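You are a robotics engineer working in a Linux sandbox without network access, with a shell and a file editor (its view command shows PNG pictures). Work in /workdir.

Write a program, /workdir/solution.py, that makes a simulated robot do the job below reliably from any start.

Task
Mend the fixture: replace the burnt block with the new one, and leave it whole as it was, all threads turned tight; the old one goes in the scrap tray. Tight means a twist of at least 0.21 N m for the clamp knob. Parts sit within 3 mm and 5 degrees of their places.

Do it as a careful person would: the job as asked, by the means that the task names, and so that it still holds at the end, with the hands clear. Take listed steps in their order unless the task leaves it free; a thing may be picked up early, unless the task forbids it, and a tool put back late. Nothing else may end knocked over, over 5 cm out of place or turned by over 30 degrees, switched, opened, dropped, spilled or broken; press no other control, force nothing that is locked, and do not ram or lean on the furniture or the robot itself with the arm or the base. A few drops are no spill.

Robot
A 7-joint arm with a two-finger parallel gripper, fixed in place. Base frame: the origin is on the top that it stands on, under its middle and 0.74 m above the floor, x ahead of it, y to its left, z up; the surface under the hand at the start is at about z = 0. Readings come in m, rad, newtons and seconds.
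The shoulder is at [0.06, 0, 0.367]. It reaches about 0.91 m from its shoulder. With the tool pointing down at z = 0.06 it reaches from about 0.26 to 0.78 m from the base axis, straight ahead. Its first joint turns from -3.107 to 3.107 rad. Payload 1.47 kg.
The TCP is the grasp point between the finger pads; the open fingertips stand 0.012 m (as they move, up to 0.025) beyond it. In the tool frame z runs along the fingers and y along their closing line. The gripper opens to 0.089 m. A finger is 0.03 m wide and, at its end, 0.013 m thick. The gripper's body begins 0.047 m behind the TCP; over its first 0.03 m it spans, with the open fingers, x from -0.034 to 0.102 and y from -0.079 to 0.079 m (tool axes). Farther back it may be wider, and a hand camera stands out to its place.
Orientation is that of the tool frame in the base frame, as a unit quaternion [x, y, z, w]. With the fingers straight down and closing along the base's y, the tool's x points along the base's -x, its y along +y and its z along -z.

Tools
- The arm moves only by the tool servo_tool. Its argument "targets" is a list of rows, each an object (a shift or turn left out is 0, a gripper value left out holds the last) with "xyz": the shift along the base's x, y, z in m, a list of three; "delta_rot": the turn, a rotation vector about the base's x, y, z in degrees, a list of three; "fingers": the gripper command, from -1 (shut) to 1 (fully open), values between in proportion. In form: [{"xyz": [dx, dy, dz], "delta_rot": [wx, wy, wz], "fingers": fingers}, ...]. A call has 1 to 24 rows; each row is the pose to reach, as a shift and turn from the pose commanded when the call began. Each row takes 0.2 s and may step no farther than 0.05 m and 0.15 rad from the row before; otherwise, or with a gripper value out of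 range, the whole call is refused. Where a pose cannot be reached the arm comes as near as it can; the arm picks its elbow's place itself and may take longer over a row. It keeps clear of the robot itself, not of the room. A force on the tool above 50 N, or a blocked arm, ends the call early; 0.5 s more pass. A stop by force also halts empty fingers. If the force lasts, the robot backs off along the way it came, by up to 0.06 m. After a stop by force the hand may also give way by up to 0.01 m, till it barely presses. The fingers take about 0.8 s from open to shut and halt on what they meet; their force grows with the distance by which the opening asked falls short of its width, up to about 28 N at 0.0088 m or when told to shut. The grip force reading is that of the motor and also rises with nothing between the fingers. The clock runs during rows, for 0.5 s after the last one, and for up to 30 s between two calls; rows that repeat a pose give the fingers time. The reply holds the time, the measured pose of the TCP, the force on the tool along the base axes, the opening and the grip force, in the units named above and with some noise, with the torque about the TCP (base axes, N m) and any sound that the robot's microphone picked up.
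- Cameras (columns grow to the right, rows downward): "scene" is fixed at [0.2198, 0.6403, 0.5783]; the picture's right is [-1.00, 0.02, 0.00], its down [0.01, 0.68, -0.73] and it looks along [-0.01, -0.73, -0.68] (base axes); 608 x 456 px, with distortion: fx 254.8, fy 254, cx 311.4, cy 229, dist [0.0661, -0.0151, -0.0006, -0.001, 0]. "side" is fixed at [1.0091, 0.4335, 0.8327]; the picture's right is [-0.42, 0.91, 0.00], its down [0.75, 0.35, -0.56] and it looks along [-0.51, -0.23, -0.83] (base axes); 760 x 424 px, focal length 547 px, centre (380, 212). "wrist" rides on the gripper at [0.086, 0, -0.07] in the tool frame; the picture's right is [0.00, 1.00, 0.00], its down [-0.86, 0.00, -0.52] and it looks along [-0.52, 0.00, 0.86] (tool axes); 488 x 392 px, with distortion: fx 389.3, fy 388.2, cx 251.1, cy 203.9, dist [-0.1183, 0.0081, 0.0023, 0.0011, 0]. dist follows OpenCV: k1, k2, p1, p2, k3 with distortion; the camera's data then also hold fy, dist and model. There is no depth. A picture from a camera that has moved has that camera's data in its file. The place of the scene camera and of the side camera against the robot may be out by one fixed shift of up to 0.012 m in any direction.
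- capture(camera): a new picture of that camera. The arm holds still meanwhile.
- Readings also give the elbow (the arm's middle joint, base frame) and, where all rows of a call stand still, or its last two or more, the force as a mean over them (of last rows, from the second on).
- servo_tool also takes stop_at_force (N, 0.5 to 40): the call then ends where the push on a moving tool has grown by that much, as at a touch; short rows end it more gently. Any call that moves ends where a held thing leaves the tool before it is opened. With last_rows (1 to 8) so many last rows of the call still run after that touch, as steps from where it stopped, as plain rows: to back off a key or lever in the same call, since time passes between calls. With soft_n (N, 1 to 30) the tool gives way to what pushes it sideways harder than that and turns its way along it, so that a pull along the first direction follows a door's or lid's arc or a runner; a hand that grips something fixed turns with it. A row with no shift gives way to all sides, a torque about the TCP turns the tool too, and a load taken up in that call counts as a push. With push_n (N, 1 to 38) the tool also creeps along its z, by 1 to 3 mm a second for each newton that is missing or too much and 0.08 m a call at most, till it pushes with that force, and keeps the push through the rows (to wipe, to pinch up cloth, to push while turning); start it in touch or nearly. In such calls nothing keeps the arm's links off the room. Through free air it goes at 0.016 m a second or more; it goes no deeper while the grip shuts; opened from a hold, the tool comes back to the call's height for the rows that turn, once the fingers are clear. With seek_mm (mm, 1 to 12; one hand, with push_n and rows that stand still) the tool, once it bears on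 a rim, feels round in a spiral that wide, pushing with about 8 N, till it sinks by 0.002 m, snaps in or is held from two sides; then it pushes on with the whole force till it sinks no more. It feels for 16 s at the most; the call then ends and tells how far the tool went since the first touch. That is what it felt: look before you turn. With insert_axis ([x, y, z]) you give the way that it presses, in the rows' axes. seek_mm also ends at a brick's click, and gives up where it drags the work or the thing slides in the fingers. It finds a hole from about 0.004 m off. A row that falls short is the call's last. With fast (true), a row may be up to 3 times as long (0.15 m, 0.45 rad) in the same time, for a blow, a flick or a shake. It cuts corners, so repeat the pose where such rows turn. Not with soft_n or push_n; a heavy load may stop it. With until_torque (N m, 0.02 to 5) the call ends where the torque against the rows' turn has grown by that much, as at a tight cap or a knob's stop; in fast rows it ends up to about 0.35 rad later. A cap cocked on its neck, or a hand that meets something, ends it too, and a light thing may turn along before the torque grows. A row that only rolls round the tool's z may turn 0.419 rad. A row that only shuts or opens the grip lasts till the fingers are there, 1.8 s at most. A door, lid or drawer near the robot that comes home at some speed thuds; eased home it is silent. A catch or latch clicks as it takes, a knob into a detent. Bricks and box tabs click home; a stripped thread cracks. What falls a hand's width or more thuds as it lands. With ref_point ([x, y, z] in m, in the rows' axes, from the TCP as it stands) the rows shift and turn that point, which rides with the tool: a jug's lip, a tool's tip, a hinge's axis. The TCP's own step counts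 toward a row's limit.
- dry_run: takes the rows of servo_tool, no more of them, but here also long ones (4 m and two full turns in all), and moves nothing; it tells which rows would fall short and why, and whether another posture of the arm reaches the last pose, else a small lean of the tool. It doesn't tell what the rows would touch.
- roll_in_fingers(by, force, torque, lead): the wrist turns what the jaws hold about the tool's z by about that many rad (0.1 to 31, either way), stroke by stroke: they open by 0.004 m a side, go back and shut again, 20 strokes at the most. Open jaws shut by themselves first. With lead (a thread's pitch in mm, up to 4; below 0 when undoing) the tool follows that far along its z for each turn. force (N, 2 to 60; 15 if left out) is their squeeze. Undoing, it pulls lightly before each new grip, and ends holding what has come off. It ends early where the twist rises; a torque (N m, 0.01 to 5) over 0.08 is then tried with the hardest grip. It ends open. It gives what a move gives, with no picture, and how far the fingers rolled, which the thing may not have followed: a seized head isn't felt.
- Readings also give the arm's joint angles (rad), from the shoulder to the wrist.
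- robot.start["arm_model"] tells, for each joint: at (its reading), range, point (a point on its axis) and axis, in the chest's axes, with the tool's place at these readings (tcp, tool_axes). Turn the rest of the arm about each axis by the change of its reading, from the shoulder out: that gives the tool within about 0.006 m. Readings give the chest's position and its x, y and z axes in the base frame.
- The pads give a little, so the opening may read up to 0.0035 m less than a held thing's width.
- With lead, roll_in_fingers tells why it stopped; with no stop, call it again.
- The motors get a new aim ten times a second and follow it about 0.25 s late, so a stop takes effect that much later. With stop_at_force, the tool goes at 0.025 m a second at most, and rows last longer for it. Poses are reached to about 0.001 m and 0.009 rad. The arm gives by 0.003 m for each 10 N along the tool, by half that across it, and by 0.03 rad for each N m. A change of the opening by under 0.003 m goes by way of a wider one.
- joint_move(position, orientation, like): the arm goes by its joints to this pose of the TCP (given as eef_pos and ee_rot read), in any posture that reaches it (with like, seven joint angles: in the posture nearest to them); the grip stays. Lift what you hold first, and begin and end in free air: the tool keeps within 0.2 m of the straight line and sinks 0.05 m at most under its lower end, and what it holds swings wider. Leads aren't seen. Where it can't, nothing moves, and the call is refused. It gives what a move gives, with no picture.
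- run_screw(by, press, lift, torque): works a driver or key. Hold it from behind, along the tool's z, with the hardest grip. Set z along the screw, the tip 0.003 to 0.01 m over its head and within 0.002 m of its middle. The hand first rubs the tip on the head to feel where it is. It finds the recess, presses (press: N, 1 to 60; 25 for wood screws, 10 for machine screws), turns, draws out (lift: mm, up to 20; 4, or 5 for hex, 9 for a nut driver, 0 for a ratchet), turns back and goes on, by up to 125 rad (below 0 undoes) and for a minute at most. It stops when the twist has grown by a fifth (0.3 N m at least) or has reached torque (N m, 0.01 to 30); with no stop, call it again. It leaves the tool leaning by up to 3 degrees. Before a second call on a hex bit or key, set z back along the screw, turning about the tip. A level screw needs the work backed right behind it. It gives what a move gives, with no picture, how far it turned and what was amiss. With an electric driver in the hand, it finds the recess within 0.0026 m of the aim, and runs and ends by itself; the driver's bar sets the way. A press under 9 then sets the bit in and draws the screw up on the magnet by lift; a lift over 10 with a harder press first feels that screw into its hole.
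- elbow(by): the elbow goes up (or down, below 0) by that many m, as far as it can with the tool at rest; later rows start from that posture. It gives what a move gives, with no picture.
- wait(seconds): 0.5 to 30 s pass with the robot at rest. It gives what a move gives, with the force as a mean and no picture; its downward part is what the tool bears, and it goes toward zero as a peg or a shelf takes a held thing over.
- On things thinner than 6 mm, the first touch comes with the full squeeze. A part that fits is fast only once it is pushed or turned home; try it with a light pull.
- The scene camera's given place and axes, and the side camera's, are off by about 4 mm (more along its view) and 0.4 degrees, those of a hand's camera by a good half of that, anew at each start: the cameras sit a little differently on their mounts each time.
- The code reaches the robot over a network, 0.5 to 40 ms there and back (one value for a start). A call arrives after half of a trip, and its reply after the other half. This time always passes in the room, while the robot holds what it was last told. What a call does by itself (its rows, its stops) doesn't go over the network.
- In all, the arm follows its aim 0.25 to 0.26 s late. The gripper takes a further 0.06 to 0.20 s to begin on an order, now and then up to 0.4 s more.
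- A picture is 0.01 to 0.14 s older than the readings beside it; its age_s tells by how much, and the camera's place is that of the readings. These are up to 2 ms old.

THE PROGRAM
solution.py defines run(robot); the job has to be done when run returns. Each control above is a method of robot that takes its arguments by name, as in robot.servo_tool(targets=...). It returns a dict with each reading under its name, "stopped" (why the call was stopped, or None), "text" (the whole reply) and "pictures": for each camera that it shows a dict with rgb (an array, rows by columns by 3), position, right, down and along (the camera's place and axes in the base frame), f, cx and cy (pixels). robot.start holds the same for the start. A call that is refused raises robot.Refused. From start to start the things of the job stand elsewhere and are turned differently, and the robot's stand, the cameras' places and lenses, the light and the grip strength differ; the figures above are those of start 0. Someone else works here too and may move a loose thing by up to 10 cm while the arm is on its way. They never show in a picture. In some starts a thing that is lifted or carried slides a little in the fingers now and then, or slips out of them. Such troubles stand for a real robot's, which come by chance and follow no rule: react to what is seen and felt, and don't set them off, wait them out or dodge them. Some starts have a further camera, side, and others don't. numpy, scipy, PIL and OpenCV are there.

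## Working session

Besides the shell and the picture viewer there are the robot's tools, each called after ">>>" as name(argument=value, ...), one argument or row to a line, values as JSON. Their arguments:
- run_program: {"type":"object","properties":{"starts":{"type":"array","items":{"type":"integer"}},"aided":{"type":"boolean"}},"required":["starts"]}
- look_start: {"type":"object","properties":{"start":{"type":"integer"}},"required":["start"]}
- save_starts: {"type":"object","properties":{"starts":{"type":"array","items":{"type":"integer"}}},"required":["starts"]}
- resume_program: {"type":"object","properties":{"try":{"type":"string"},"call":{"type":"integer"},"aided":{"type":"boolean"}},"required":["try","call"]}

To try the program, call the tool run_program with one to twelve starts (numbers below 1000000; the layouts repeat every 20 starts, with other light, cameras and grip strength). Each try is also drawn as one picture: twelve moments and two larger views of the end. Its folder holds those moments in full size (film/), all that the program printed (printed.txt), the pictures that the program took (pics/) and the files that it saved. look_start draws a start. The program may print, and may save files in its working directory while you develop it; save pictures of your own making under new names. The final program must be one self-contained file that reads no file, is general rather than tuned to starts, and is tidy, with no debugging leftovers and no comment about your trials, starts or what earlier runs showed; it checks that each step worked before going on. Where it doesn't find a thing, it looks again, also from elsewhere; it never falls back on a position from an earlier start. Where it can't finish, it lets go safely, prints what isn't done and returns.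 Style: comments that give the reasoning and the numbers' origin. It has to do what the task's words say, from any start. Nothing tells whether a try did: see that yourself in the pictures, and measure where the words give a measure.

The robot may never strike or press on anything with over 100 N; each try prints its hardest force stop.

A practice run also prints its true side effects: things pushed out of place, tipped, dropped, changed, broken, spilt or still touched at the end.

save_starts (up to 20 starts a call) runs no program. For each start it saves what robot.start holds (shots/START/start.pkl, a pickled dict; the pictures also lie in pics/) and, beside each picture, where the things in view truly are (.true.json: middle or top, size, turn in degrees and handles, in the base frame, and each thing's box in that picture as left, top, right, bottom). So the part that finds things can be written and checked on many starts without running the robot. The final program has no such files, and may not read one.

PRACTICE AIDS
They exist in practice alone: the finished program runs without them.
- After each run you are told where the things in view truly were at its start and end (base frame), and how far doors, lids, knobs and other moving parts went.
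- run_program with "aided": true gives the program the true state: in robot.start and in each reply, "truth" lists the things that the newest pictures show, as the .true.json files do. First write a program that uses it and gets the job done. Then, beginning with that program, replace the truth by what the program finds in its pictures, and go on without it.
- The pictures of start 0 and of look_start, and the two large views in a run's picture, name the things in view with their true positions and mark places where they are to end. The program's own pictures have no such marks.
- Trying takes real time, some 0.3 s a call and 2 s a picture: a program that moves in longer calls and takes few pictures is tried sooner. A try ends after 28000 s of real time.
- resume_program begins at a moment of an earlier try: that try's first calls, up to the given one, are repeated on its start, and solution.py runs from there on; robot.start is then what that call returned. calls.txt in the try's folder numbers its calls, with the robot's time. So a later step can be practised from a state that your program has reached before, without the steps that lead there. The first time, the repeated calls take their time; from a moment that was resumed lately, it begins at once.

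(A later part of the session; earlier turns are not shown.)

>>> run_program(
  starts=[1140,1141,1142,1143,1144,1146,1147,1148,1149,1150,1151,1152],
  aided=true,
)

```text
start 1140: the program ran to its end; ended at 682 s after 254 calls; force stops 0; side effects: none; picture: runs/064_start1140/film.png
truly, at the start (base frame, m): block middle [0.572, 0.15, 0.026], turned -180.0 degrees; block middle [0.756, 0.249, 0.01], turned -113.0 degrees; guide plate middle [0.52, 0.15, 0.036], turned -180.0 degrees; clamp knob middle [0.52, 0.15, 0.057], turned -180.0 degrees; burnt block middle [0.468, 0.15, 0.026], turned -180.0 degrees; scrap top [0.251, 0.218, 0.004], turned -174.0 degrees; scrap tray middle [0.251, 0.218, 0.014], turned -174.0 degrees; exchange stand middle [0.738, 0.086, 0.005], turned -160.0 degrees; fixture leaflet middle [0.517, -0.14, 0.133], turned 171.0 degrees
truly, at the end (base frame, m): block middle [0.572, 0.15, 0.026], turned 180.0 degrees; block middle [0.468, 0.15, 0.026], turned 0.0 degrees; guide plate middle [0.52, 0.151, 0.036], turned 180.0 degrees; clamp knob middle [0.52, 0.15, 0.057], turned 76.0 degrees; burnt block middle [0.251, 0.22, 0.014], turned -173.0 degrees; scrap top [0.251, 0.218, 0.004], turned -174.0 degrees; fixture leaflet middle [0.517, -0.14, 0.133], turned 171.0 degrees; exchange stand middle [0.738, 0.086, 0.005], turned -160.0 degrees
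#253 The fixture is mended; the knob took 0.37 N m.
cpu 57 calls 254

start 1141: the program ran to its end; ended at 700 s after 265 calls; force stops 0; side effects: none; picture: runs/064_start1141/film.png
truly, at the start (base frame, m): block middle [0.25, 0.428, 0.026], turned 90.0 degrees; block middle [0.278, 0.273, 0.013], turned 7.0 degrees; guide plate middle [0.25, 0.48, 0.036], turned 90.0 degrees; clamp knob middle [0.25, 0.48, 0.057], turned 90.0 degrees; burnt block middle [0.25, 0.532, 0.026], turned 90.0 degrees; scrap top [0.24, 0.752, 0.004], turned 103.0 degrees; fixture leaflet middle [-0.019, 0.557, 0.133], turned 99.0 degrees
truly, at the end (base frame, m): block middle [0.25, 0.428, 0.026], turned 90.0 degrees; block middle [0.25, 0.532, 0.026], turned 90.0 degrees; guide plate middle [0.25, 0.479, 0.036], turned 89.0 degrees; clamp knob middle [0.25, 0.48, 0.057], turned -11.0 degrees; burnt block middle [0.243, 0.746, 0.014], turned 104.0 degrees; scrap top [0.24, 0.752, 0.004], turned 103.0 degrees; fixture leaflet middle [-0.019, 0.557, 0.133], turned 99.0 degrees; exchange stand middle [0.339, 0.253, 0.005], turned 90.0 degrees
#76 LOST guide plate z 0.068
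#264 The fixture is mended; the knob took 0.38 N m.
cpu 60 calls 265

start 1142: the program ran to its end; ended at 735 s after 266 calls; force stops 0; side effects: none; picture: runs/064_start1142/film.png
truly, at the start (base frame, m): block middle [0.572, 0.25, 0.026], turned -180.0 degrees; block middle [0.537, 0.164, 0.01], turned 9.0 degrees; guide plate middle [0.52, 0.25, 0.036], turned -180.0 degrees; clamp knob middle [0.52, 0.25, 0.057], turned -180.0 degrees; burnt block middle [0.468, 0.25, 0.026], turned -180.0 degrees; scrap top [0.297, 0.347, 0.004], turned -159.0 degrees; fixture leaflet middle [0.598, -0.009, 0.133], turned 172.0 degrees; scrap tray middle [0.297, 0.347, 0.014], turned -159.0 degrees; exchange stand middle [0.732, 0.196, 0.005], turned 147.0 degrees
truly, at the end (base frame, m): block middle [0.572, 0.25, 0.026], turned 180.0 degrees; block middle [0.468, 0.25, 0.026], turned 0.0 degrees; guide plate middle [0.52, 0.25, 0.036], turned 180.0 degrees; clamp knob middle [0.52, 0.25, 0.057], turned 91.0 degrees; burnt block middle [0.295, 0.347, 0.014], turned -159.0 degrees; scrap top [0.297, 0.347, 0.004], turned -159.0 degrees; fixture leaflet middle [0.598, -0.009, 0.133], turned 172.0 degrees; exchange stand middle [0.732, 0.196, 0.005], turned 147.0 degrees; scrap tray middle [0.297, 0.347, 0.014], turned -159.0 degrees
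#140 the guide plate is no longer as it was; trying again
#153 the guide plate has turned in the fingers; trying again
#265 The fixture is mended; the knob took 0.37 N m.
cpu 79 calls 266

start 1143: the program ran to its end; ended at 664 s after 259 calls; force stops 0; side effects: none; picture: runs/064_start1143/film.png
truly, at the start (base frame, m): block middle [0.2, 0.378, 0.026], turned 90.0 degrees; block middle [0.316, 0.388, 0.01], turned -76.0 degrees; guide plate middle [0.2, 0.43, 0.036], turned 90.0 degrees; clamp knob middle [0.2, 0.43, 0.057], turned 90.0 degrees; burnt block middle [0.2, 0.482, 0.026], turned 90.0 degrees; scrap top [0.21, 0.735, 0.004], turned 89.0 degrees; exchange stand middle [0.146, 0.219, 0.005], turned 81.0 degrees
truly, at the end (base frame, m): block middle [0.2, 0.378, 0.026], turned 90.0 degrees; block middle [0.2, 0.482, 0.026], turned -90.0 degrees; guide plate middle [0.2, 0.43, 0.036], turned 89.0 degrees; clamp knob middle [0.2, 0.43, 0.057], turned 4.0 degrees; burnt block middle [0.209, 0.73, 0.014], turned 87.0 degrees; scrap top [0.21, 0.735, 0.004], turned 89.0 degrees; exchange stand middle [0.146, 0.219, 0.005], turned 81.0 degrees; fixture leaflet middle [-0.144, 0.486, 0.133], turned 93.0 degrees
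#258 The fixture is mended; the knob took 0.36 N m.
cpu 40 calls 259

start 1144: the program ran to its end; ended at 662 s after 259 calls; force stops 0; side effects: none; picture: runs/064_start1144/film.png
truly, at the start (base frame, m): block middle [0.25, 0.428, 0.026], turned 90.0 degrees; block middle [0.277, 0.143, 0.01], turned -31.0 degrees; guide plate middle [0.25, 0.48, 0.036], turned 90.0 degrees; clamp knob middle [0.25, 0.48, 0.057], turned 90.0 degrees; burnt block middle [0.25, 0.532, 0.026], turned 90.0 degrees; scrap top [0.245, 0.716, 0.004], turned 82.0 degrees; fixture leaflet middle [-0.05, 0.426, 0.133], turned 109.0 degrees; exchange stand middle [0.176, 0.301, 0.005], turned 110.0 degrees; scrap tray middle [0.245, 0.716, 0.014], turned 82.0 degrees
truly, at the end (base frame, m): block middle [0.25, 0.428, 0.026], turned 90.0 degrees; block middle [0.25, 0.532, 0.026], turned 90.0 degrees; guide plate middle [0.251, 0.479, 0.036], turned 90.0 degrees; clamp knob middle [0.25, 0.48, 0.057], turned -16.0 degrees; burnt block middle [0.247, 0.716, 0.014], turned 81.0 degrees; scrap top [0.245, 0.716, 0.004], turned 82.0 degrees; fixture leaflet middle [-0.05, 0.426, 0.133], turned 109.0 degrees; exchange stand middle [0.176, 0.301, 0.005], turned 110.0 degrees; scrap tray middle [0.245, 0.716, 0.014], turned 82.0 degrees
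#258 The fixture is mended; the knob took 0.36 N m.
cpu 45 calls 259

start 1146: the program ran to its end; ended at 753 s after 302 calls; force stops 0; side effects: none; picture: runs/064_start1146/film.png
truly, at the start (base frame, m): block middle [0.522, 0.2, 0.026], turned -180.0 degrees; block middle [0.74, -0.007, 0.01], turned -166.0 degrees; guide plate middle [0.47, 0.2, 0.036], turned -180.0 degrees; clamp knob middle [0.47, 0.2, 0.057], turned -180.0 degrees; burnt block middle [0.418, 0.2, 0.026], turned -180.0 degrees; scrap top [0.279, 0.227, 0.004], turned -177.0 degrees; fixture leaflet middle [0.442, -0.022, 0.133], turned 176.0 degrees
truly, at the end (base frame, m): block middle [0.522, 0.2, 0.026], turned 180.0 degrees; block middle [0.418, 0.2, 0.026], turned 180.0 degrees; guide plate middle [0.471, 0.2, 0.036], turned 179.0 degrees; clamp knob middle [0.47, 0.2, 0.057], turned 120.0 degrees; burnt block middle [0.281, 0.228, 0.014], turned -178.0 degrees; scrap top [0.279, 0.227, 0.004], turned -177.0 degrees; fixture leaflet middle [0.442, -0.022, 0.133], turned 176.0 degrees; scrap tray middle [0.279, 0.227, 0.014], turned -177.0 degrees
#76 LOST guide plate z 0.068
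#165 LOST new block z 0.072
#301 The fixture is mended; the knob took 0.36 N m.
cpu 59 calls 302

start 1147: the program ran to its end; ended at 693 s after 268 calls; force stops 0; side effects: none; picture: runs/064_start1147/film.png
truly, at the start (base frame, m): block middle [0.25, -0.572, 0.026], turned 90.0 degrees; block middle [0.2, -0.7, 0.01], turned 27.0 degrees; guide plate middle [0.25, -0.52, 0.036], turned 90.0 degrees; clamp knob middle [0.25, -0.52, 0.057], turned 90.0 degrees; burnt block middle [0.25, -0.468, 0.026], turned 90.0 degrees; scrap top [0.263, -0.324, 0.004], turned 101.0 degrees; fixture leaflet middle [-0.068, -0.465, 0.133], turned 80.0 degrees; scrap tray middle [0.263, -0.324, 0.014], turned 101.0 degrees
truly, at the end (base frame, m): block middle [0.25, -0.572, 0.026], turned 90.0 degrees; block middle [0.25, -0.468, 0.026], turned -90.0 degrees; guide plate middle [0.25, -0.521, 0.036], turned 89.0 degrees; clamp knob middle [0.25, -0.52, 0.057], turned 0.0 degrees; burnt block middle [0.263, -0.325, 0.014], turned 101.0 degrees; scrap top [0.263, -0.324, 0.004], turned 101.0 degrees; scrap tray middle [0.263, -0.324, 0.014], turned 101.0 degrees; exchange stand middle [0.317, -0.705, 0.005], turned 63.0 degrees; fixture leaflet middle [-0.068, -0.465, 0.133], turned 80.0 degrees
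#267 The fixture is mended; the knob took 0.36 N m.
cpu 46 calls 268

start 1148: the program ran to its end; ended at 696 s after 261 calls; force stops 0; side effects: none; picture: runs/064_start1148/film.png
truly, at the start (base frame, m): block middle [0.428, -0.25, 0.026], turned 0.0 degrees; block middle [0.239, -0.3, 0.014], turned 94.0 degrees; guide plate middle [0.48, -0.25, 0.036], turned 0.0 degrees; clamp knob middle [0.48, -0.25, 0.057], turned 0.0 degrees; burnt block middle [0.532, -0.25, 0.026], turned 0.0 degrees; scrap top [0.708, -0.207, 0.004], turned 16.0 degrees; fixture leaflet middle [0.608, 0.074, 0.133], turned -11.0 degrees; scrap tray middle [0.708, -0.207, 0.014], turned 16.0 degrees; exchange stand middle [0.29, -0.313, 0.005], turned 8.0 degrees
truly, at the end (base frame, m): block middle [0.428, -0.25, 0.026], turned 0.0 degrees; block middle [0.532, -0.251, 0.026], turned 180.0 degrees; guide plate middle [0.479, -0.251, 0.036], turned 0.0 degrees; clamp knob middle [0.48, -0.25, 0.057], turned -71.0 degrees; burnt block middle [0.705, -0.209, 0.014], turned 17.0 degrees; scrap top [0.708, -0.207, 0.004], turned 16.0 degrees; exchange stand middle [0.29, -0.313, 0.005], turned 8.0 degrees; scrap tray middle [0.708, -0.207, 0.014], turned 16.0 degrees; fixture leaflet middle [0.608, 0.074, 0.133], turned -11.0 degrees
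#260 The fixture is mended; the knob took 0.37 N m.
cpu 50 calls 261

start 1149: the program ran to its end; ended at 643 s after 236 calls; force stops 0; side effects: none; picture: runs/064_start1149/film.png
truly, at the start (base frame, m): block middle [0.2, 0.378, 0.026], turned 90.0 degrees; block middle [0.336, 0.221, 0.01], turned 113.0 degrees; guide plate middle [0.2, 0.43, 0.036], turned 90.0 degrees; clamp knob middle [0.2, 0.43, 0.057], turned 90.0 degrees; burnt block middle [0.2, 0.482, 0.026], turned 90.0 degrees; scrap top [0.232, 0.679, 0.004], turned 120.0 degrees; fixture leaflet middle [-0.034, 0.546, 0.133], turned 96.0 degrees; exchange stand middle [0.069, 0.196, 0.005], turned 66.0 degrees
truly, at the end (base frame, m): block middle [0.2, 0.378, 0.026], turned 90.0 degrees; block middle [0.2, 0.482, 0.026], turned 90.0 degrees; guide plate middle [0.2, 0.429, 0.036], turned 89.0 degrees; clamp knob middle [0.2, 0.43, 0.057], turned 4.0 degrees; burnt block middle [0.232, 0.678, 0.014], turned 120.0 degrees; scrap top [0.232, 0.679, 0.004], turned 120.0 degrees; fixture leaflet middle [-0.034, 0.546, 0.133], turned 96.0 degrees; scrap tray middle [0.232, 0.679, 0.014], turned 120.0 degrees
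#235 The fixture is mended; the knob took 0.38 N m.
cpu 38 calls 236

start 1150: the program ran to its end; ended at 705 s after 259 calls; force stops 0; side effects: none; picture: runs/064_start1150/film.png
truly, at the start (base frame, m): block middle [0.409, 0.197, 0.026], turned 45.0 degrees; block middle [0.282, 0.056, 0.01], turned -119.0 degrees; guide plate middle [0.445, 0.233, 0.036], turned 45.0 degrees; clamp knob middle [0.445, 0.233, 0.057], turned 45.0 degrees; burnt block middle [0.482, 0.27, 0.026], turned 45.0 degrees; scrap top [0.67, 0.339, 0.004], turned 72.0 degrees; fixture leaflet middle [0.351, 0.521, 0.133], turned 63.0 degrees
truly, at the end (base frame, m): block middle [0.409, 0.197, 0.026], turned 45.0 degrees; block middle [0.483, 0.27, 0.026], turned -135.0 degrees; guide plate middle [0.446, 0.234, 0.036], turned 45.0 degrees; clamp knob middle [0.445, 0.233, 0.057], turned -51.0 degrees; burnt block middle [0.671, 0.339, 0.014], turned 72.0 degrees; scrap top [0.67, 0.339, 0.004], turned 72.0 degrees; fixture leaflet middle [0.351, 0.521, 0.133], turned 63.0 degrees; scrap tray middle [0.67, 0.339, 0.014], turned 72.0 degrees; exchange stand middle [0.2, 0.144, 0.005], turned 22.0 degrees
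#77 LOST guide plate z 0.067
#258 The fixture is mended; the knob took 0.38 N m.
cpu 53 calls 259

start 1151: the program ran to its end; ended at 676 s after 257 calls; force stops 0; side effects: none; picture: runs/064_start1151/film.png
truly, at the start (base frame, m): block middle [0.472, 0.25, 0.026], turned -180.0 degrees; block middle [0.667, 0.131, 0.01], turned 39.0 degrees; guide plate middle [0.42, 0.25, 0.036], turned -180.0 degrees; clamp knob middle [0.42, 0.25, 0.057], turned -180.0 degrees; burnt block middle [0.368, 0.25, 0.026], turned -180.0 degrees; scrap top [0.16, 0.29, 0.004], turned 160.0 degrees; scrap tray middle [0.16, 0.29, 0.014], turned 160.0 degrees
truly, at the end (base frame, m): block middle [0.472, 0.25, 0.026], turned 180.0 degrees; block middle [0.368, 0.25, 0.026], turned 0.0 degrees; guide plate middle [0.419, 0.25, 0.036], turned 179.0 degrees; clamp knob middle [0.42, 0.25, 0.057], turned 98.0 degrees; burnt block middle [0.163, 0.295, 0.014], turned -110.0 degrees; scrap top [0.16, 0.29, 0.004], turned 160.0 degrees; exchange stand middle [0.585, 0.132, 0.005], turned -177.0 degrees; fixture leaflet middle [0.449, -0.062, 0.133], turned -171.0 degrees; scrap tray middle [0.16, 0.29, 0.014], turned 160.0 degrees
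#256 The fixture is mended; the knob took 0.39 N m.
cpu 47 calls 257

start 1152: the program ran to its end; ended at 693 s after 281 calls; force stops 0; side effects: none; picture: runs/064_start1152/film.png
truly, at the start (base frame, m): block middle [0.409, 0.126, 0.026], turned 45.0 degrees; block middle [0.384, 0.238, 0.01], turned -157.0 degrees; guide plate middle [0.445, 0.163, 0.036], turned 45.0 degrees; clamp knob middle [0.445, 0.163, 0.057], turned 45.0 degrees; burnt block middle [0.482, 0.199, 0.026], turned 45.0 degrees; scrap top [0.652, 0.392, 0.004], turned 47.0 degrees; fixture leaflet middle [0.325, 0.441, 0.133], turned 48.0 degrees
truly, at the end (base frame, m): block middle [0.408, 0.126, 0.026], turned 45.0 degrees; block middle [0.482, 0.199, 0.026], turned -135.0 degrees; guide plate middle [0.445, 0.163, 0.036], turned 44.0 degrees; clamp knob middle [0.445, 0.163, 0.057], turned -65.0 degrees; burnt block middle [0.651, 0.391, 0.014], turned 46.0 degrees; scrap top [0.652, 0.392, 0.004], turned 47.0 degrees; fixture leaflet middle [0.325, 0.441, 0.133], turned 48.0 degrees; exchange stand middle [0.227, 0.135, 0.005], turned 47.0 degrees
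#280 The fixture is mended; the knob took 0.37 N m.
cpu 46 calls 281
```

```bash
cd /workdir; cat dev/mk.sh; bash dev/mk.sh final; wc solution.py; awk 'length>120' solution.py | wc -l; grep -n -i -E "trial|start [0-9]|run [0-9]|truth|debug|open\(|imwrite|earlier" solution.py
```

```text
cd /workdir/dev
cat p1_vision.py p2_robot.py p3_job.py > prog.py
if [ "$1" = final ]; then cp prog.py ../solution.py; else cat prog.py tail.py | sed "s/^_INJECT = 0.0/_INJECT = ${1:-0.0}/; s/^_TEST = None/_TEST = '${2:-}'/" > ../solution.py; fi
python3 -c "import ast;ast.parse(open('/workdir/solution.py').read())"; wc -l ../solution.py
1963 ../solution.py
 1963 13099 99692 solution.py
0
532:        trials = [flat]
536:            trials.insert(0, fit_pose(shape, views, on_floor, LYING_FLAT, reaches=(4, 3, 2)))
537:        for trial in trials:
538:            if agreement(shape, views, trial) >= needed:
539:                return trial
590:                trial = nudged(T, sign * step, about)
591:                value = score(trial)
593:                    best, T = value, trial
```

```bash
cd /workdir; sed -n 1,520p solution.py
```

```text
"""Mend the test fixture: swap its burnt block for the new one.

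The order is the leaflet's, first backwards and then forwards: knob off, guide
plate off, burnt block into the scrap tray, new block in, plate on, knob tight.

Things are found by colour, then measured by fitting their edges to pictures of
the hand camera, which is first calibrated on the bolted-down fixture. Whatever
is loose is looked at again just before it is gripped, measured again in the
fingers before it is fitted, and checked after it is let go.

Units are metres and radians. A pose is a 4 x 4 matrix; a thing's own frame
lies in the middle of its foot, with x along its length and z up.
"""
import contextlib
import itertools

import cv2
import numpy as np
from numpy.linalg import inv, norm
from scipy.spatial import ConvexHull, cKDTree
from scipy.spatial.transform import Rotation

MM = 1e-3
DEG = np.pi / 180
UP = np.array([0.0, 0.0, 1.0])


# ---------------------------------------------------------------- poses

def pose(xyz=(0, 0, 0), turn=(0, 0, 0)):
    """The pose of a shift and a rotation vector."""
    T = np.eye(4)
    T[:3, :3] = cv2.Rodrigues(np.array(turn, float))[0]
    T[:3, 3] = xyz
    return T


def level(x, y, yaw, z=0.0):
    return pose((x, y, z), (0, 0, yaw))


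def pointing_down(xyz, yaw):
    """A tool pose with the fingers down; the camera looks along the heading yaw."""
    return pose(xyz, (0, 0, yaw)) @ pose(turn=(0, np.pi, 0))


def apply(T, points):
    return np.asarray(points) @ T[:3, :3].T + T[:3, 3]


def raised(T, by):
    return pose((0, 0, by)) @ T


def nudged(T, step, about=(0, 0, 0)):
    """T shifted and turned along the base axes, about a point of its own frame."""
    centre = apply(T, about)
    return pose(centre + step[:3], step[3:6]) @ pose(-centre) @ T


def turn_between(A, B):
    return Rotation.from_matrix(B[:3, :3] @ A[:3, :3].T).as_rotvec()


def heading(T):
    return np.arctan2(T[1, 0], T[0, 0])


def tilt(T):
    return np.arccos(np.clip(T[2, 2], -1, 1))


def wrapped(angle, period=2 * np.pi):
    return (angle + period / 2) % period - period / 2


def unit(v):
    return v / np.maximum(norm(v, axis=-1, keepdims=True), 1e-12)


def grid(*axes):
    return np.array(list(itertools.product(*axes)), float)


# ---------------------------------------------------------------- shapes

class Solid:
    """A convex body, given by its corners in millimetres."""

    def __init__(self, corners):
        self.corners = np.array(corners, float) * MM
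        self.planes = np.unique(ConvexHull(self.corners).equations.round(7), axis=0)

    def distance(self, points):
        """A lower bound on the distance of points from it; negative inside."""
        return (points @ self.planes[:, :3].T + self.planes[:, 3]).max(-1)

    def blocks(self, points, eye, behind=False):
        """Which points it hides from the eye (with behind: or is the backdrop of)."""
        height = points @ self.planes[:, :3].T + self.planes[:, 3] + 0.1 * MM
        rate = unit(eye - points) @ self.planes[:, :3].T
        rate[np.abs(rate) < 1e-9] = 1e-9
        cut = -height / rate
        enter = np.where(rate < 0, cut, -np.inf).max(1)
        leave = np.where(rate > 0, cut, np.inf).min(1)
        return leave > (enter if behind else np.maximum(enter, 0))


def box(length, width, z0, z1, x=0, y=0):
    return Solid(grid((x - length / 2, x + length / 2), (y - width / 2, y + width / 2), (z0, z1)))


def circle(diameter, z, sides=24):
    angle = np.arange(sides) * 2 * np.pi / sides
    return np.c_[diameter / 2 * np.cos(angle), diameter / 2 * np.sin(angle), np.full(sides, z)]


def turned(*rings):
    """A body of revolution from (diameter, height) pairs."""
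    return Solid(np.vstack([circle(d, z) for d, z in rings]))


def rectangle(length, width, z, x=0):
    return np.array([(x + i * length / 2, j * width / 2, z) for i, j in ((-1, -1), (1, -1), (1, 1), (-1, 1))])


def along_loop(corners, spacing):
    """Evenly spaced points on a closed polygon, and its direction at each."""
    sides = np.roll(corners, -1, 0) - corners
    ends = np.cumsum(norm(sides, axis=1))
    at = np.arange(spacing / 2, ends[-1], spacing)
    k = np.searchsorted(ends, at)
    way = unit(sides)[k]
    return corners[k] + sides[k] - way * (ends[k] - at)[:, None], way


class Shape:
    """A thing as convex solids, plus the creases (closed loops, mm) that show on it.

    colours: for each solid, the colours that it may show; the first of all is the thing's own.
    handle: the box (mm) that the pads may bear on. tips: the fingertips' height (mm) over
    its foot in the proper grip. rests: the turns (degrees) in which it can come to lie.
    floors: the heights (mm) at which it is expected to. tint: weights of red, green and blue
    that set it off from all round it. walls: its true build, if it is hollow. marks: patches
    (mm) on its top that look alike, and tell the top from the underside.
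    """

    def __init__(self, colours, solids, creases=(), is_round=False, handle=None, tips=0, rests=(), floors=(0,),
                 tint=None, walls=None, marks=()):
        self.colours, self.solids, self.is_round = [names.split() for names in colours], solids, is_round
        self.tint, self.walls, self.marks = tint, walls or solids, np.array(marks) * MM
        self.upended = pose((0, 0, solids[0].corners[:, 2].max()), (np.pi, 0, 0))   # leaves its body in place
        self.creases = [np.array(loop) * MM for loop in creases]
        self.corners = np.vstack([s.corners for s in solids])
        self.middle = (self.corners.min(0) + self.corners.max(0)) / 2
        self.size = np.ptp(self.corners, axis=0)
        self.tips, self.floors = tips * MM, floors
        self.rests = [np.eye(4)] + [pose(turn=np.array(turn) * DEG) for turn in rests]
        # Corners alone would let the stud pass through the middle of the long plate.
        spread = grid(np.linspace(-1, 1, 15), (-1, 0, 1), (0,)) * np.ptp(solids[0].corners, axis=0) / 2
        self.points = self.corners if is_round else np.vstack([self.corners, spread])
        if handle:
            self.handle = grid(*np.linspace(handle.corners.min(0), handle.corners.max(0), 5).T)

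    def lowest(self, T):
        return apply(T, self.corners)[:, 2].min()

    def off_floor(self, T):
        """How far it is over the nearest of its floors."""
        return min(self.lowest(T) - np.array(self.floors) * MM, key=abs)

    def resting(self, T, xy):
        """The pose T, shifted so that it lies on the bench with its middle at xy."""
        return pose((*(xy - apply(T, self.middle)[:2]), -self.lowest(T))) @ T

    def edges(self, view, T):
        """Points of the edges that the view should show, the edges' directions, and which are on the outline."""
        to_camera = inv(view.pose) @ T
        eye = inv(to_camera)[:3, 3]
        spacing = 3 * norm(eye - self.middle) / view.focal[0]       # about every third pixel
        points, ways = [], []
        for solid in self.solids:
            q = apply(to_camera, solid.corners)
            rim = cv2.convexHull((q[:, :2] / np.maximum(q[:, 2:], 1e-3)).astype('f'), returnPoints=False)
            p, w = along_loop(solid.corners[rim.ravel()], spacing)
            keep = np.ones(len(p), bool)
            for other in self.solids:
                if other is not solid:      # a part's outline hardly shows against the part itself
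                    keep &= ~other.blocks(p, eye, behind=bool(self.colours))
            points.append(p[keep])
            ways.append(w[keep])
        outline = cKDTree(view.pixels(apply(T, np.vstack(points))))
        for loop in self.creases:
            p, w = along_loop(loop, spacing)
            keep = outline.query(view.pixels(apply(T, p)))[0] > 4   # closer edges blur into one
            for solid in self.solids:
                if solid.distance(loop).max() > -0.5 * MM:          # a recess is not hidden by its host
                    keep &= ~solid.blocks(p, eye)
            points.append(p[keep])
            ways.append(w[keep])
        points, ways = np.vstack(points), np.vstack(ways)
        keep = view.shows(apply(T, points))
        return points[keep], ways[keep], (np.arange(len(points)) < outline.n)[keep]


# The parts' sizes (mm) were measured in pictures of the hand camera.
POCKET_X = 52           # both pockets, from the stud
POCKET_FLOOR = 16       # the top of the base
RIM_TOP = 21
PLATE_SEAT = 30         # the plate lies on the blocks' shoulders and the stud's collar
KNOB_SEAT = 42
STUD_TOP = 54
THREAD_START = 49.5     # height of the knob's foot when it rests on the first turn
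PITCH = 1.25            # an M8 stud
BRIDGE = 56             # between the plate's two recesses, which are 34 mm wide and 5 mm deep
TRAY_FLOOR = 4

BASE = box(188, 88, 0, POCKET_FLOOR)
STUD = turned((8, 0), (8, STUD_TOP))
FRAME = [BASE, STUD, turned((16, 0), (16, PLATE_SEAT))] + [box(54, 40, 0, RIM_TOP, x) for x in (-POCKET_X, POCKET_X)]
PATCH = grid(*[np.linspace(-1, 1, 9)] * 2, (0,))
PINS = [centre + 1.8 * PATCH for centre in grid(np.linspace(-12.5, 12.5, 6), (-6, 6), (20.3,))]
# On a block the fingertips must stay above its pocket's rim, 5 mm over its foot.
BLOCK_BUILD = dict(
    solids=[box(44, 30, 0, 14),
            Solid(np.vstack([rectangle(32, 20, 14), rectangle(32, 20, 18.5), rectangle(29, 17, 20)]))],
    creases=[rectangle(44, 30, z) for z in (0, 14)] + [rectangle(14, 30, x, 7)[:, ::-1] for x in (-22, 22)],
    handle=box(44, 30, 0, 14), tips=6.8, rests=[(90, 0, 0), (0, 90, 0), (180, 0, 0)], tint=(0.4, 0.8, -1.2), marks=PINS)
BLOCK = Shape(['orange', 'orange'], floors=(0, POCKET_FLOOR), **BLOCK_BUILD)
# In the fingers its outline fits two pitches, 30 degrees apart; from so close, its top's chamfers tell which it is.
CHAMFERS = [np.array([(16, -10, 18.5), (16, 10, 18.5), (14.5, 8.5, 20), (14.5, -8.5, 20)]) * (end, 1, 1)
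            for end in (-1, 1)]
HELD_BLOCK = Shape(['orange', 'orange'], **{**BLOCK_BUILD, 'creases': BLOCK_BUILD['creases'] + CHAMFERS})
BURNT = Shape(['orange black', 'black'], floors=(0, TRAY_FLOOR, POCKET_FLOOR), **BLOCK_BUILD)
RECESS_SIDES = [((x, 18, 12) + 4 * PATCH) * (1, side, 1) for x in (-66, -52, -38, 38, 52, 66) for side in (-1, 1)]
PLATE = Shape(['white'], [box(174, 54, 0, 12)],
              [loop for z in (0, 12) for loop in (rectangle(174, 54, z), circle(9.8, z))]
              + [rectangle(33, 21, z, x) for x in (-POCKET_X, POCKET_X) for z in (0, 7)],
              handle=box(30, 54, 0, 12), tips=2, rests=[(0, 90, 0), (90, 0, 0)], floors=(0, PLATE_SEAT),
              marks=RECESS_SIDES)
KNOB = Shape(['black', 'black'], [turned((20, 0), (20, 17)), turned((32, 17), (32, 27.4), (18, 29.4), (2, 30))],
             is_round=True, handle=box(10, 10, 15, 28), tips=10, rests=[(90, 0, 0), (70, 0, 0), (180, 0, 0)])
TRAY = Shape(['red white orange black'],
             [Solid(np.vstack([rectangle(*size, z) for z in (0, 27.5) for size in ((128.5, 99), (119, 108.5))]))],
             tint=(1, -1, 0), walls=[box(130, 110, 0, TRAY_FLOOR)] + [box(5, 110, 0, 28, x=x) for x in (-62.5, 62.5)]
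             + [box(130, 5, 0, 28, y=y) for y in (-52.5, 52.5)])
TRAY_FACE = grid(np.linspace(-58, 58, 9), np.linspace(-48, 48, 9), (TRAY_FLOOR,)) * MM
FIXTURE = Shape([], [BASE, box(174, 54, PLATE_SEAT, KNOB_SEAT)],
                [rectangle(174, 54, KNOB_SEAT)]
                + [rectangle(33, 21, PLATE_SEAT + 7, x) for x in (-POCKET_X, POCKET_X)])
# The leaflet is a board that leans back by 30 degrees over its foot; its front faces -y.
LEAFLET = Shape([], [Solid([(x, y, z) for x in (-210, 210) for y, z in ((-97, 0), (-93, 0), (54, 265), (58, 263))]),
                     box(420, 193, 0, 3)])


def fingertip(opening):
    """How far the fingertips stand beyond the TCP (felt on the bench at six openings)."""
    return np.interp(opening, np.array([0, 18, 31, 53, 71, 89]) * MM,
                     np.array([24.3, 25.2, 24.9, 22.9, 18.6, 12.4]) * MM)


def finger_solids(opening):
    """Each finger's pad, with the 1.5 mm next to it that lie in its shadow, and its wider links (tool frame)."""
    tip, half = fingertip(opening) / MM, opening / 2 / MM
    return [solid for side in (-1, 1) for solid in (
        box(32, 15.5, tip - 60, tip, y=side * (half + 6.25)),
        box(36, 30, tip - 65, tip - 28, y=side * (half + 19)))]


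# ---------------------------------------------------------------- pictures

def camera_pose(picture):
    T = np.eye(4)
    T[:3, :3] = Rotation.from_matrix(np.array([picture[k] for k in ('right', 'down', 'along')]).T).as_matrix()
    T[:3, 3] = picture['position']
    return T


def before_lens(corners, near=0.03):
    """The corners of that part of a convex body (camera frame) which is before the lens; the rest has no pixels."""
    ahead = corners[:, 2] >= near
    if ahead.all():
        return corners
    cuts = [a + (b - a) * (a[2] - near) / (a[2] - b[2]) for a in corners[ahead] for b in corners[~ahead]]
    return np.vstack([corners[ahead], *cuts])


MAT_RATIOS = np.array([0.14, 0.07])     # log G/R and log G/B of the green bench mat in neutral light; grey has 0


def colour_ratios(rgb):
    smooth = cv2.GaussianBlur(rgb, (0, 0), 1.0) + 4         # the offset calms the ratios in dark places
    return smooth, np.log(smooth[..., 1:2] / smooth[..., ::2])


def white_balanced(rgb):
    """The picture less its colour cast, and the mat's brightness in it. A cast can be as strong as the mat's own
    colour, so the mat is taken to be the greenest of the large pale patches, if that stands out from grey."""
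    smooth, ratios = colour_ratios(rgb)
    pale, greenness = (np.abs(ratios) < 0.45).all(2), ratios.sum(2)
    least, most = np.percentile(greenness[pale], (5, 98))
    patch = pale & (greenness > most - 0.1)
    cast, light = np.median(ratios[patch], axis=0), 140.0   # the mat's usual brightness
    # The mat is 0.2 greener than any grey, be that the neutral one or the least green of the picture.
    if cast.sum() > min(0.1, least + 0.19):
        cast, light = cast - MAT_RATIOS, np.median(smooth[..., 1][patch])
    return rgb * np.exp([cast[0], 0, cast[1]], dtype='f'), light


def colour_masks(rgb, mat_light):
    """Sort the pixels of a balanced picture by colour, with the mat as grey card."""
    smooth, ratios = colour_ratios(rgb)
    a, b = np.moveaxis(ratios - MAT_RATIOS, 2, 0)                   # the mat is at 0, grey at (-0.13, -0.07)
    light = smooth.max(2) / mat_light
    mat = (a + b > -0.095) & (a > -0.09) & (np.abs(b) < 0.12) & (light > 0.3)
    blue = (b < -0.17) & (a > 0.02) & (light > 0.3)
    red, green, blue_part = np.exp(-ratios[..., 0]), 1.0, np.exp(-ratios[..., 1])
    hue = (red - green) / np.maximum(red - blue_part, 1e-3)         # yellow 0.1, orange 0.45, red 1
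    vivid = red - np.minimum(blue_part, green) > 0.25 * red
    grey = ~mat & ~blue & ~vivid
    relief = np.abs(light - cv2.blur(light, (9, 9)))
    return {'mat': mat, 'white': grey & (light > 0.72), 'black': grey & (light <= 0.72),
            'orange': vivid & (hue > 0.27) & (hue < 0.72),
            'red': vivid & (hue > 0.8) & (red > 1.3),
            'print': ~mat & (cv2.dilate(relief, np.ones((15, 15), np.uint8)) > 0.15)}


class View:
    """A picture with its camera. For the hand camera also the tool's pose and the fingers."""

    def __init__(self, picture, mount=None, correction=None, opening=0.0):
        self.rgb, mat_light = white_balanced(np.asarray(picture['rgb'], 'f')[..., :3])
        self.height, self.width = self.rgb.shape[:2]
        self.focal = np.array([picture['f'], picture.get('fy', picture['f'])], float)
        self.centre = np.array([picture['cx'], picture['cy']], float)
        self.lens = np.array(picture.get('dist', np.zeros(5)), float)
        self.given = self.pose = camera_pose(picture)
        self.masks = colour_masks(self.rgb, mat_light)
        self.screens = []                                           # (solid, pose) of all that hides edges
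        self.open = np.ones((self.height, self.width), bool)        # where the hand is not in the way
        if mount is not None:
            self.pose = self.given @ correction
            self.tool = self.given @ inv(mount)
            self.cover(finger_solids(opening), self.tool)

    def cover(self, solids, T):
        """Leave out what these solids, right in front of the lens, hide."""
        self.screens += [(solid, T) for solid in solids]
        self.open &= ~self.silhouette(solids, T, grow=5)

    def lens_pixels(self, q):
        """Pixels of points in the camera's frame (OpenCV's lens model)."""
        x, y = np.moveaxis(q[..., :2] / np.maximum(q[..., 2:], 1e-3), -1, 0)
        k1, k2, p1, p2, k3 = self.lens
        # The polynomial folds back far outside the picture, so it is held at the corners' radius.
        r2 = np.minimum(x * x + y * y, 1.3 * np.sum((self.centre / self.focal) ** 2))
        gain = 1 + r2 * (k1 + r2 * (k2 + r2 * k3))
        bent = np.stack([x * gain + 2 * p1 * x * y + p2 * (r2 + 2 * x * x),
                         y * gain + 2 * p2 * x * y + p1 * (r2 + 2 * y * y)], -1)
        return np.clip(bent * self.focal + self.centre, -8000, 8000)

    def pixels(self, points):
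        return self.lens_pixels(apply(inv(self.pose), points))

    def point_at(self, pixel, z):
        """Where a pixel's ray meets the height z; None if it doesn't."""
        matrix = np.array([[self.focal[0], 0, self.centre[0]], [0, self.focal[1], self.centre[1]], [0, 0, 1]])
        flat = cv2.undistortPoints(np.array([[pixel]], float), matrix, self.lens).ravel()
        ray = self.pose[:3, :3] @ np.r_[flat, 1]
        return self.pose[:3, 3] + ray * (z - self.pose[2, 3]) / ray[2] if ray[2] < -0.1 else None

    def inside(self, uv, border):
        return (uv >= border).all(-1) & (uv <= (self.width - 1 - border, self.height - 1 - border)).all(-1)

    def shows(self, points):
        """Which points are in the picture and not behind anything known."""
        seen = self.inside(self.pixels(points), 5)
        for solid, T in self.screens:
            back = inv(T)
            seen &= ~solid.blocks(apply(back, points), apply(back, self.pose[:3, 3]))
        return seen

    def sample(self, colour, points):
        """For each point: whether it is in view, and whether it has that colour there."""
        uv = self.pixels(points)
        u, v = np.moveaxis(np.clip(uv.round().astype(int), 0, (self.width - 1, self.height - 1)), -1, 0)
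        seen = self.inside(uv, 1) & self.open[v, u]
        return seen, seen & self.masks[colour][v, u]

    def share(self, colour, points):
        """Of the points in view, the share that has that colour."""
        seen, has = self.sample(colour, points)
        return has.sum() / max(seen.sum(), 1)

    def silhouette(self, solids, T, grow=0):
        canvas = np.zeros((self.height, self.width), np.uint8)
        to_camera = inv(self.pose) @ T
        for solid in solids:
            uv = self.lens_pixels(before_lens(apply(to_camera, solid.corners)))
            if len(uv):
                cv2.fillConvexPoly(canvas, cv2.convexHull((uv * 8).astype(np.int32)), 1, shift=3)
        if grow:
            canvas = cv2.dilate(canvas, np.ones((2 * grow + 1,) * 2, np.uint8))
        return canvas.view(bool)

    def find_edges(self, uv, normal, reach, tint, outline):
        """The offset (px) and strength of the best colour step within reach, across each edge point.
        With a tint only that counts, and on an outline it must fall outward."""
        steps = np.arange(-reach - 1.5, reach + 1.51, 0.5)
        profile = 0
        for aside in (-1.5, 0, 1.5):            # averaged along the edge against the grain
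            at = (uv + aside * normal[:, ::-1] * (1, -1))[:, None] + steps[:, None] * normal[:, None]
            profile = profile + cv2.remap(self.rgb, at.astype('f'), None, cv2.INTER_CUBIC,
                                          borderMode=cv2.BORDER_REPLICATE) / 3
        fall = profile[:, :-2] - profile[:, 2:]
        slope = norm(fall, axis=2)
        if tint:
            slope[outline] = np.maximum(fall[outline] @ tint, 0)
        before, here, after, steps = slope[:, :-2], slope[:, 1:-1], slope[:, 2:], steps[2:-2]
        peaks = here * ((here > before) & (here >= after))
        best = np.arange(len(uv)), (peaks * np.exp(-0.5 * (steps / reach) ** 2)).argmax(1)
        vertex = 0.25 * (before - after) / np.minimum(before - 2 * here + after, -1e-6)
        return steps[best[1]] + np.clip(vertex[best], -0.25, 0.25), peaks[best]


# ---------------------------------------------------------------- fitting

EDGE_CONTRAST = 4.5     # grey levels a pixel; the mat's own grain is about a third of this


def edge_matches(shape, view, T, reach):
    """Model edge points, the picture's edges next to them, their normals, and how many were sought."""
    points, ways, outline = shape.edges(view, T)
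    if not len(points):
        return points, np.zeros((0, 2)), np.zeros((0, 2)), 0
    uv = view.pixels(apply(T, points))
    normal = unit(view.pixels(apply(T, points + 0.1 * MM * ways)) - uv)[:, ::-1] * (1, -1)
    offset, strength = view.find_edges(uv, normal, reach, shape.tint, outline)
    found = strength > EDGE_CONTRAST
    return points[found], (uv + offset[:, None] * normal)[found], normal[found], len(points)


def agreement(shape, views, T):
    """The share of the shape's edges that lie on an edge of the picture, in the worst view."""
    shares = []
    near = 1.2 if len(views) == 1 else 2.0      # px; views disagree by what the calibration leaves
    for view in views:
        points, uv, _, sought = edge_matches(shape, view, T, 3)
        shares.append(np.sum(norm(view.pixels(apply(T, points)) - uv, axis=1) < near) / max(sought, 20))
    return min(shares)


def fit_edges(shape, views, model, spread, reaches=(7, 5, 3, 2, 2), start=0):
    """Robust Gauss-Newton on edge distances. model(x) sets the cameras and returns the
    thing's pose; spread is how far each entry of x may be expected to stray from 0."""
    spread = np.array(spread, float)
    x = start / spread

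    def misses(x):
        T = model(x * spread)
        return np.concatenate([((view.pixels(apply(T, p)) - uv) * n).sum(1)
                               for view, (p, uv, n, _) in zip(views, matches)])

    for reach in reaches:
        T = model(x * spread)
        matches = [edge_matches(shape, view, T, reach) for view in views]
        if sum(len(m[0]) for m in matches) < 12:
            break
        miss = misses(x)
        slope = np.stack([(misses(x + 1e-3 * e) - miss) / 1e-3 for e in np.eye(len(x))], 1)
        step = np.zeros(len(x))
        for _ in range(6):
            # Neighbouring points err together, so each counts as good to 2 px only.
            weighted = slope.T / (1 + ((miss + slope @ step) / (0.3 * reach)) ** 2) / 2 ** 2
            step = -np.linalg.solve(weighted @ slope + np.eye(len(x)), weighted @ miss + x)
        x = x + step
    return model(x * spread)


# How far a fit may shift (x, y, z) and turn (about x, y, z) a thing.
LYING_FLAT = (20 * MM, 20 * MM, 0.05 * MM, 0.03 * DEG, 0.03 * DEG, 20 * DEG)
LEVEL = (20 * MM, 20 * MM, 20 * MM, 0.03 * DEG, 0.03 * DEG, 20 * DEG)
ANY_WAY = (20 * MM,) * 3 + (20 * DEG,) * 3


def fit_pose(shape, views, T, spread, **options):
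    return fit_edges(shape, views, lambda x: nudged(T, x, shape.middle), spread, **options)


MOUNT_ERROR = (3 * MM,) * 3 + (0.5 * DEG,) * 3      # a little over the stated 2 mm and 0.2 degrees


def fit_mount(views, T):
    """The fixture's pose and the hand camera's correction, fitted together to views from all round: the mount's
    error turns with the hand. It can shift a picture by more than lies between two edges, so the fit is
    started from where each view by itself shows the fixture."""
    def model(x):
        for view in views:
            view.pose = view.given @ pose(x[6:9], x[9:])
        return nudged(T, x)

    def own_fit(view):
        fits = [fit_pose(FIXTURE, [view], pose(shift) @ T, LEVEL) for shift in grid((-7, 0, 7), (-7, 0, 7), (0,)) * MM]
        return max(fits, key=lambda fit: agreement(FIXTURE, [view], fit))

    model(np.zeros(12))
    owns = [own_fit(view) for view in views]
    # A view shows the fixture at its true place, less the camera's shift.
    rates = np.vstack([np.c_[np.eye(3, 2), -view.given[:3, :3]] for view in views])
    x, y, *shift = np.linalg.lstsq(rates, np.ravel([(own - T)[:3, 3] for own in owns]), rcond=None)[0]
    yaw = np.median([turn_between(T, own)[2] for own in owns])
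    fit = fit_edges(FIXTURE, views, model, LYING_FLAT + MOUNT_ERROR, start=np.r_[x, y, 0, 0, 0, yaw, shift, 0, 0, 0])
    return fit, inv(views[0].given) @ views[0].pose


def levelled(shape, T):
    """T, tipped by the least angle that makes one of its axes plumb."""
    axes = np.vstack([T[:3, :3].T, -T[:3, :3].T])
    up = axes[axes[:, 2].argmax()]
    return nudged(T, np.r_[0, 0, 0, unit(np.cross(up, UP)) * np.arccos(min(up[2], 1))], shape.middle)
```

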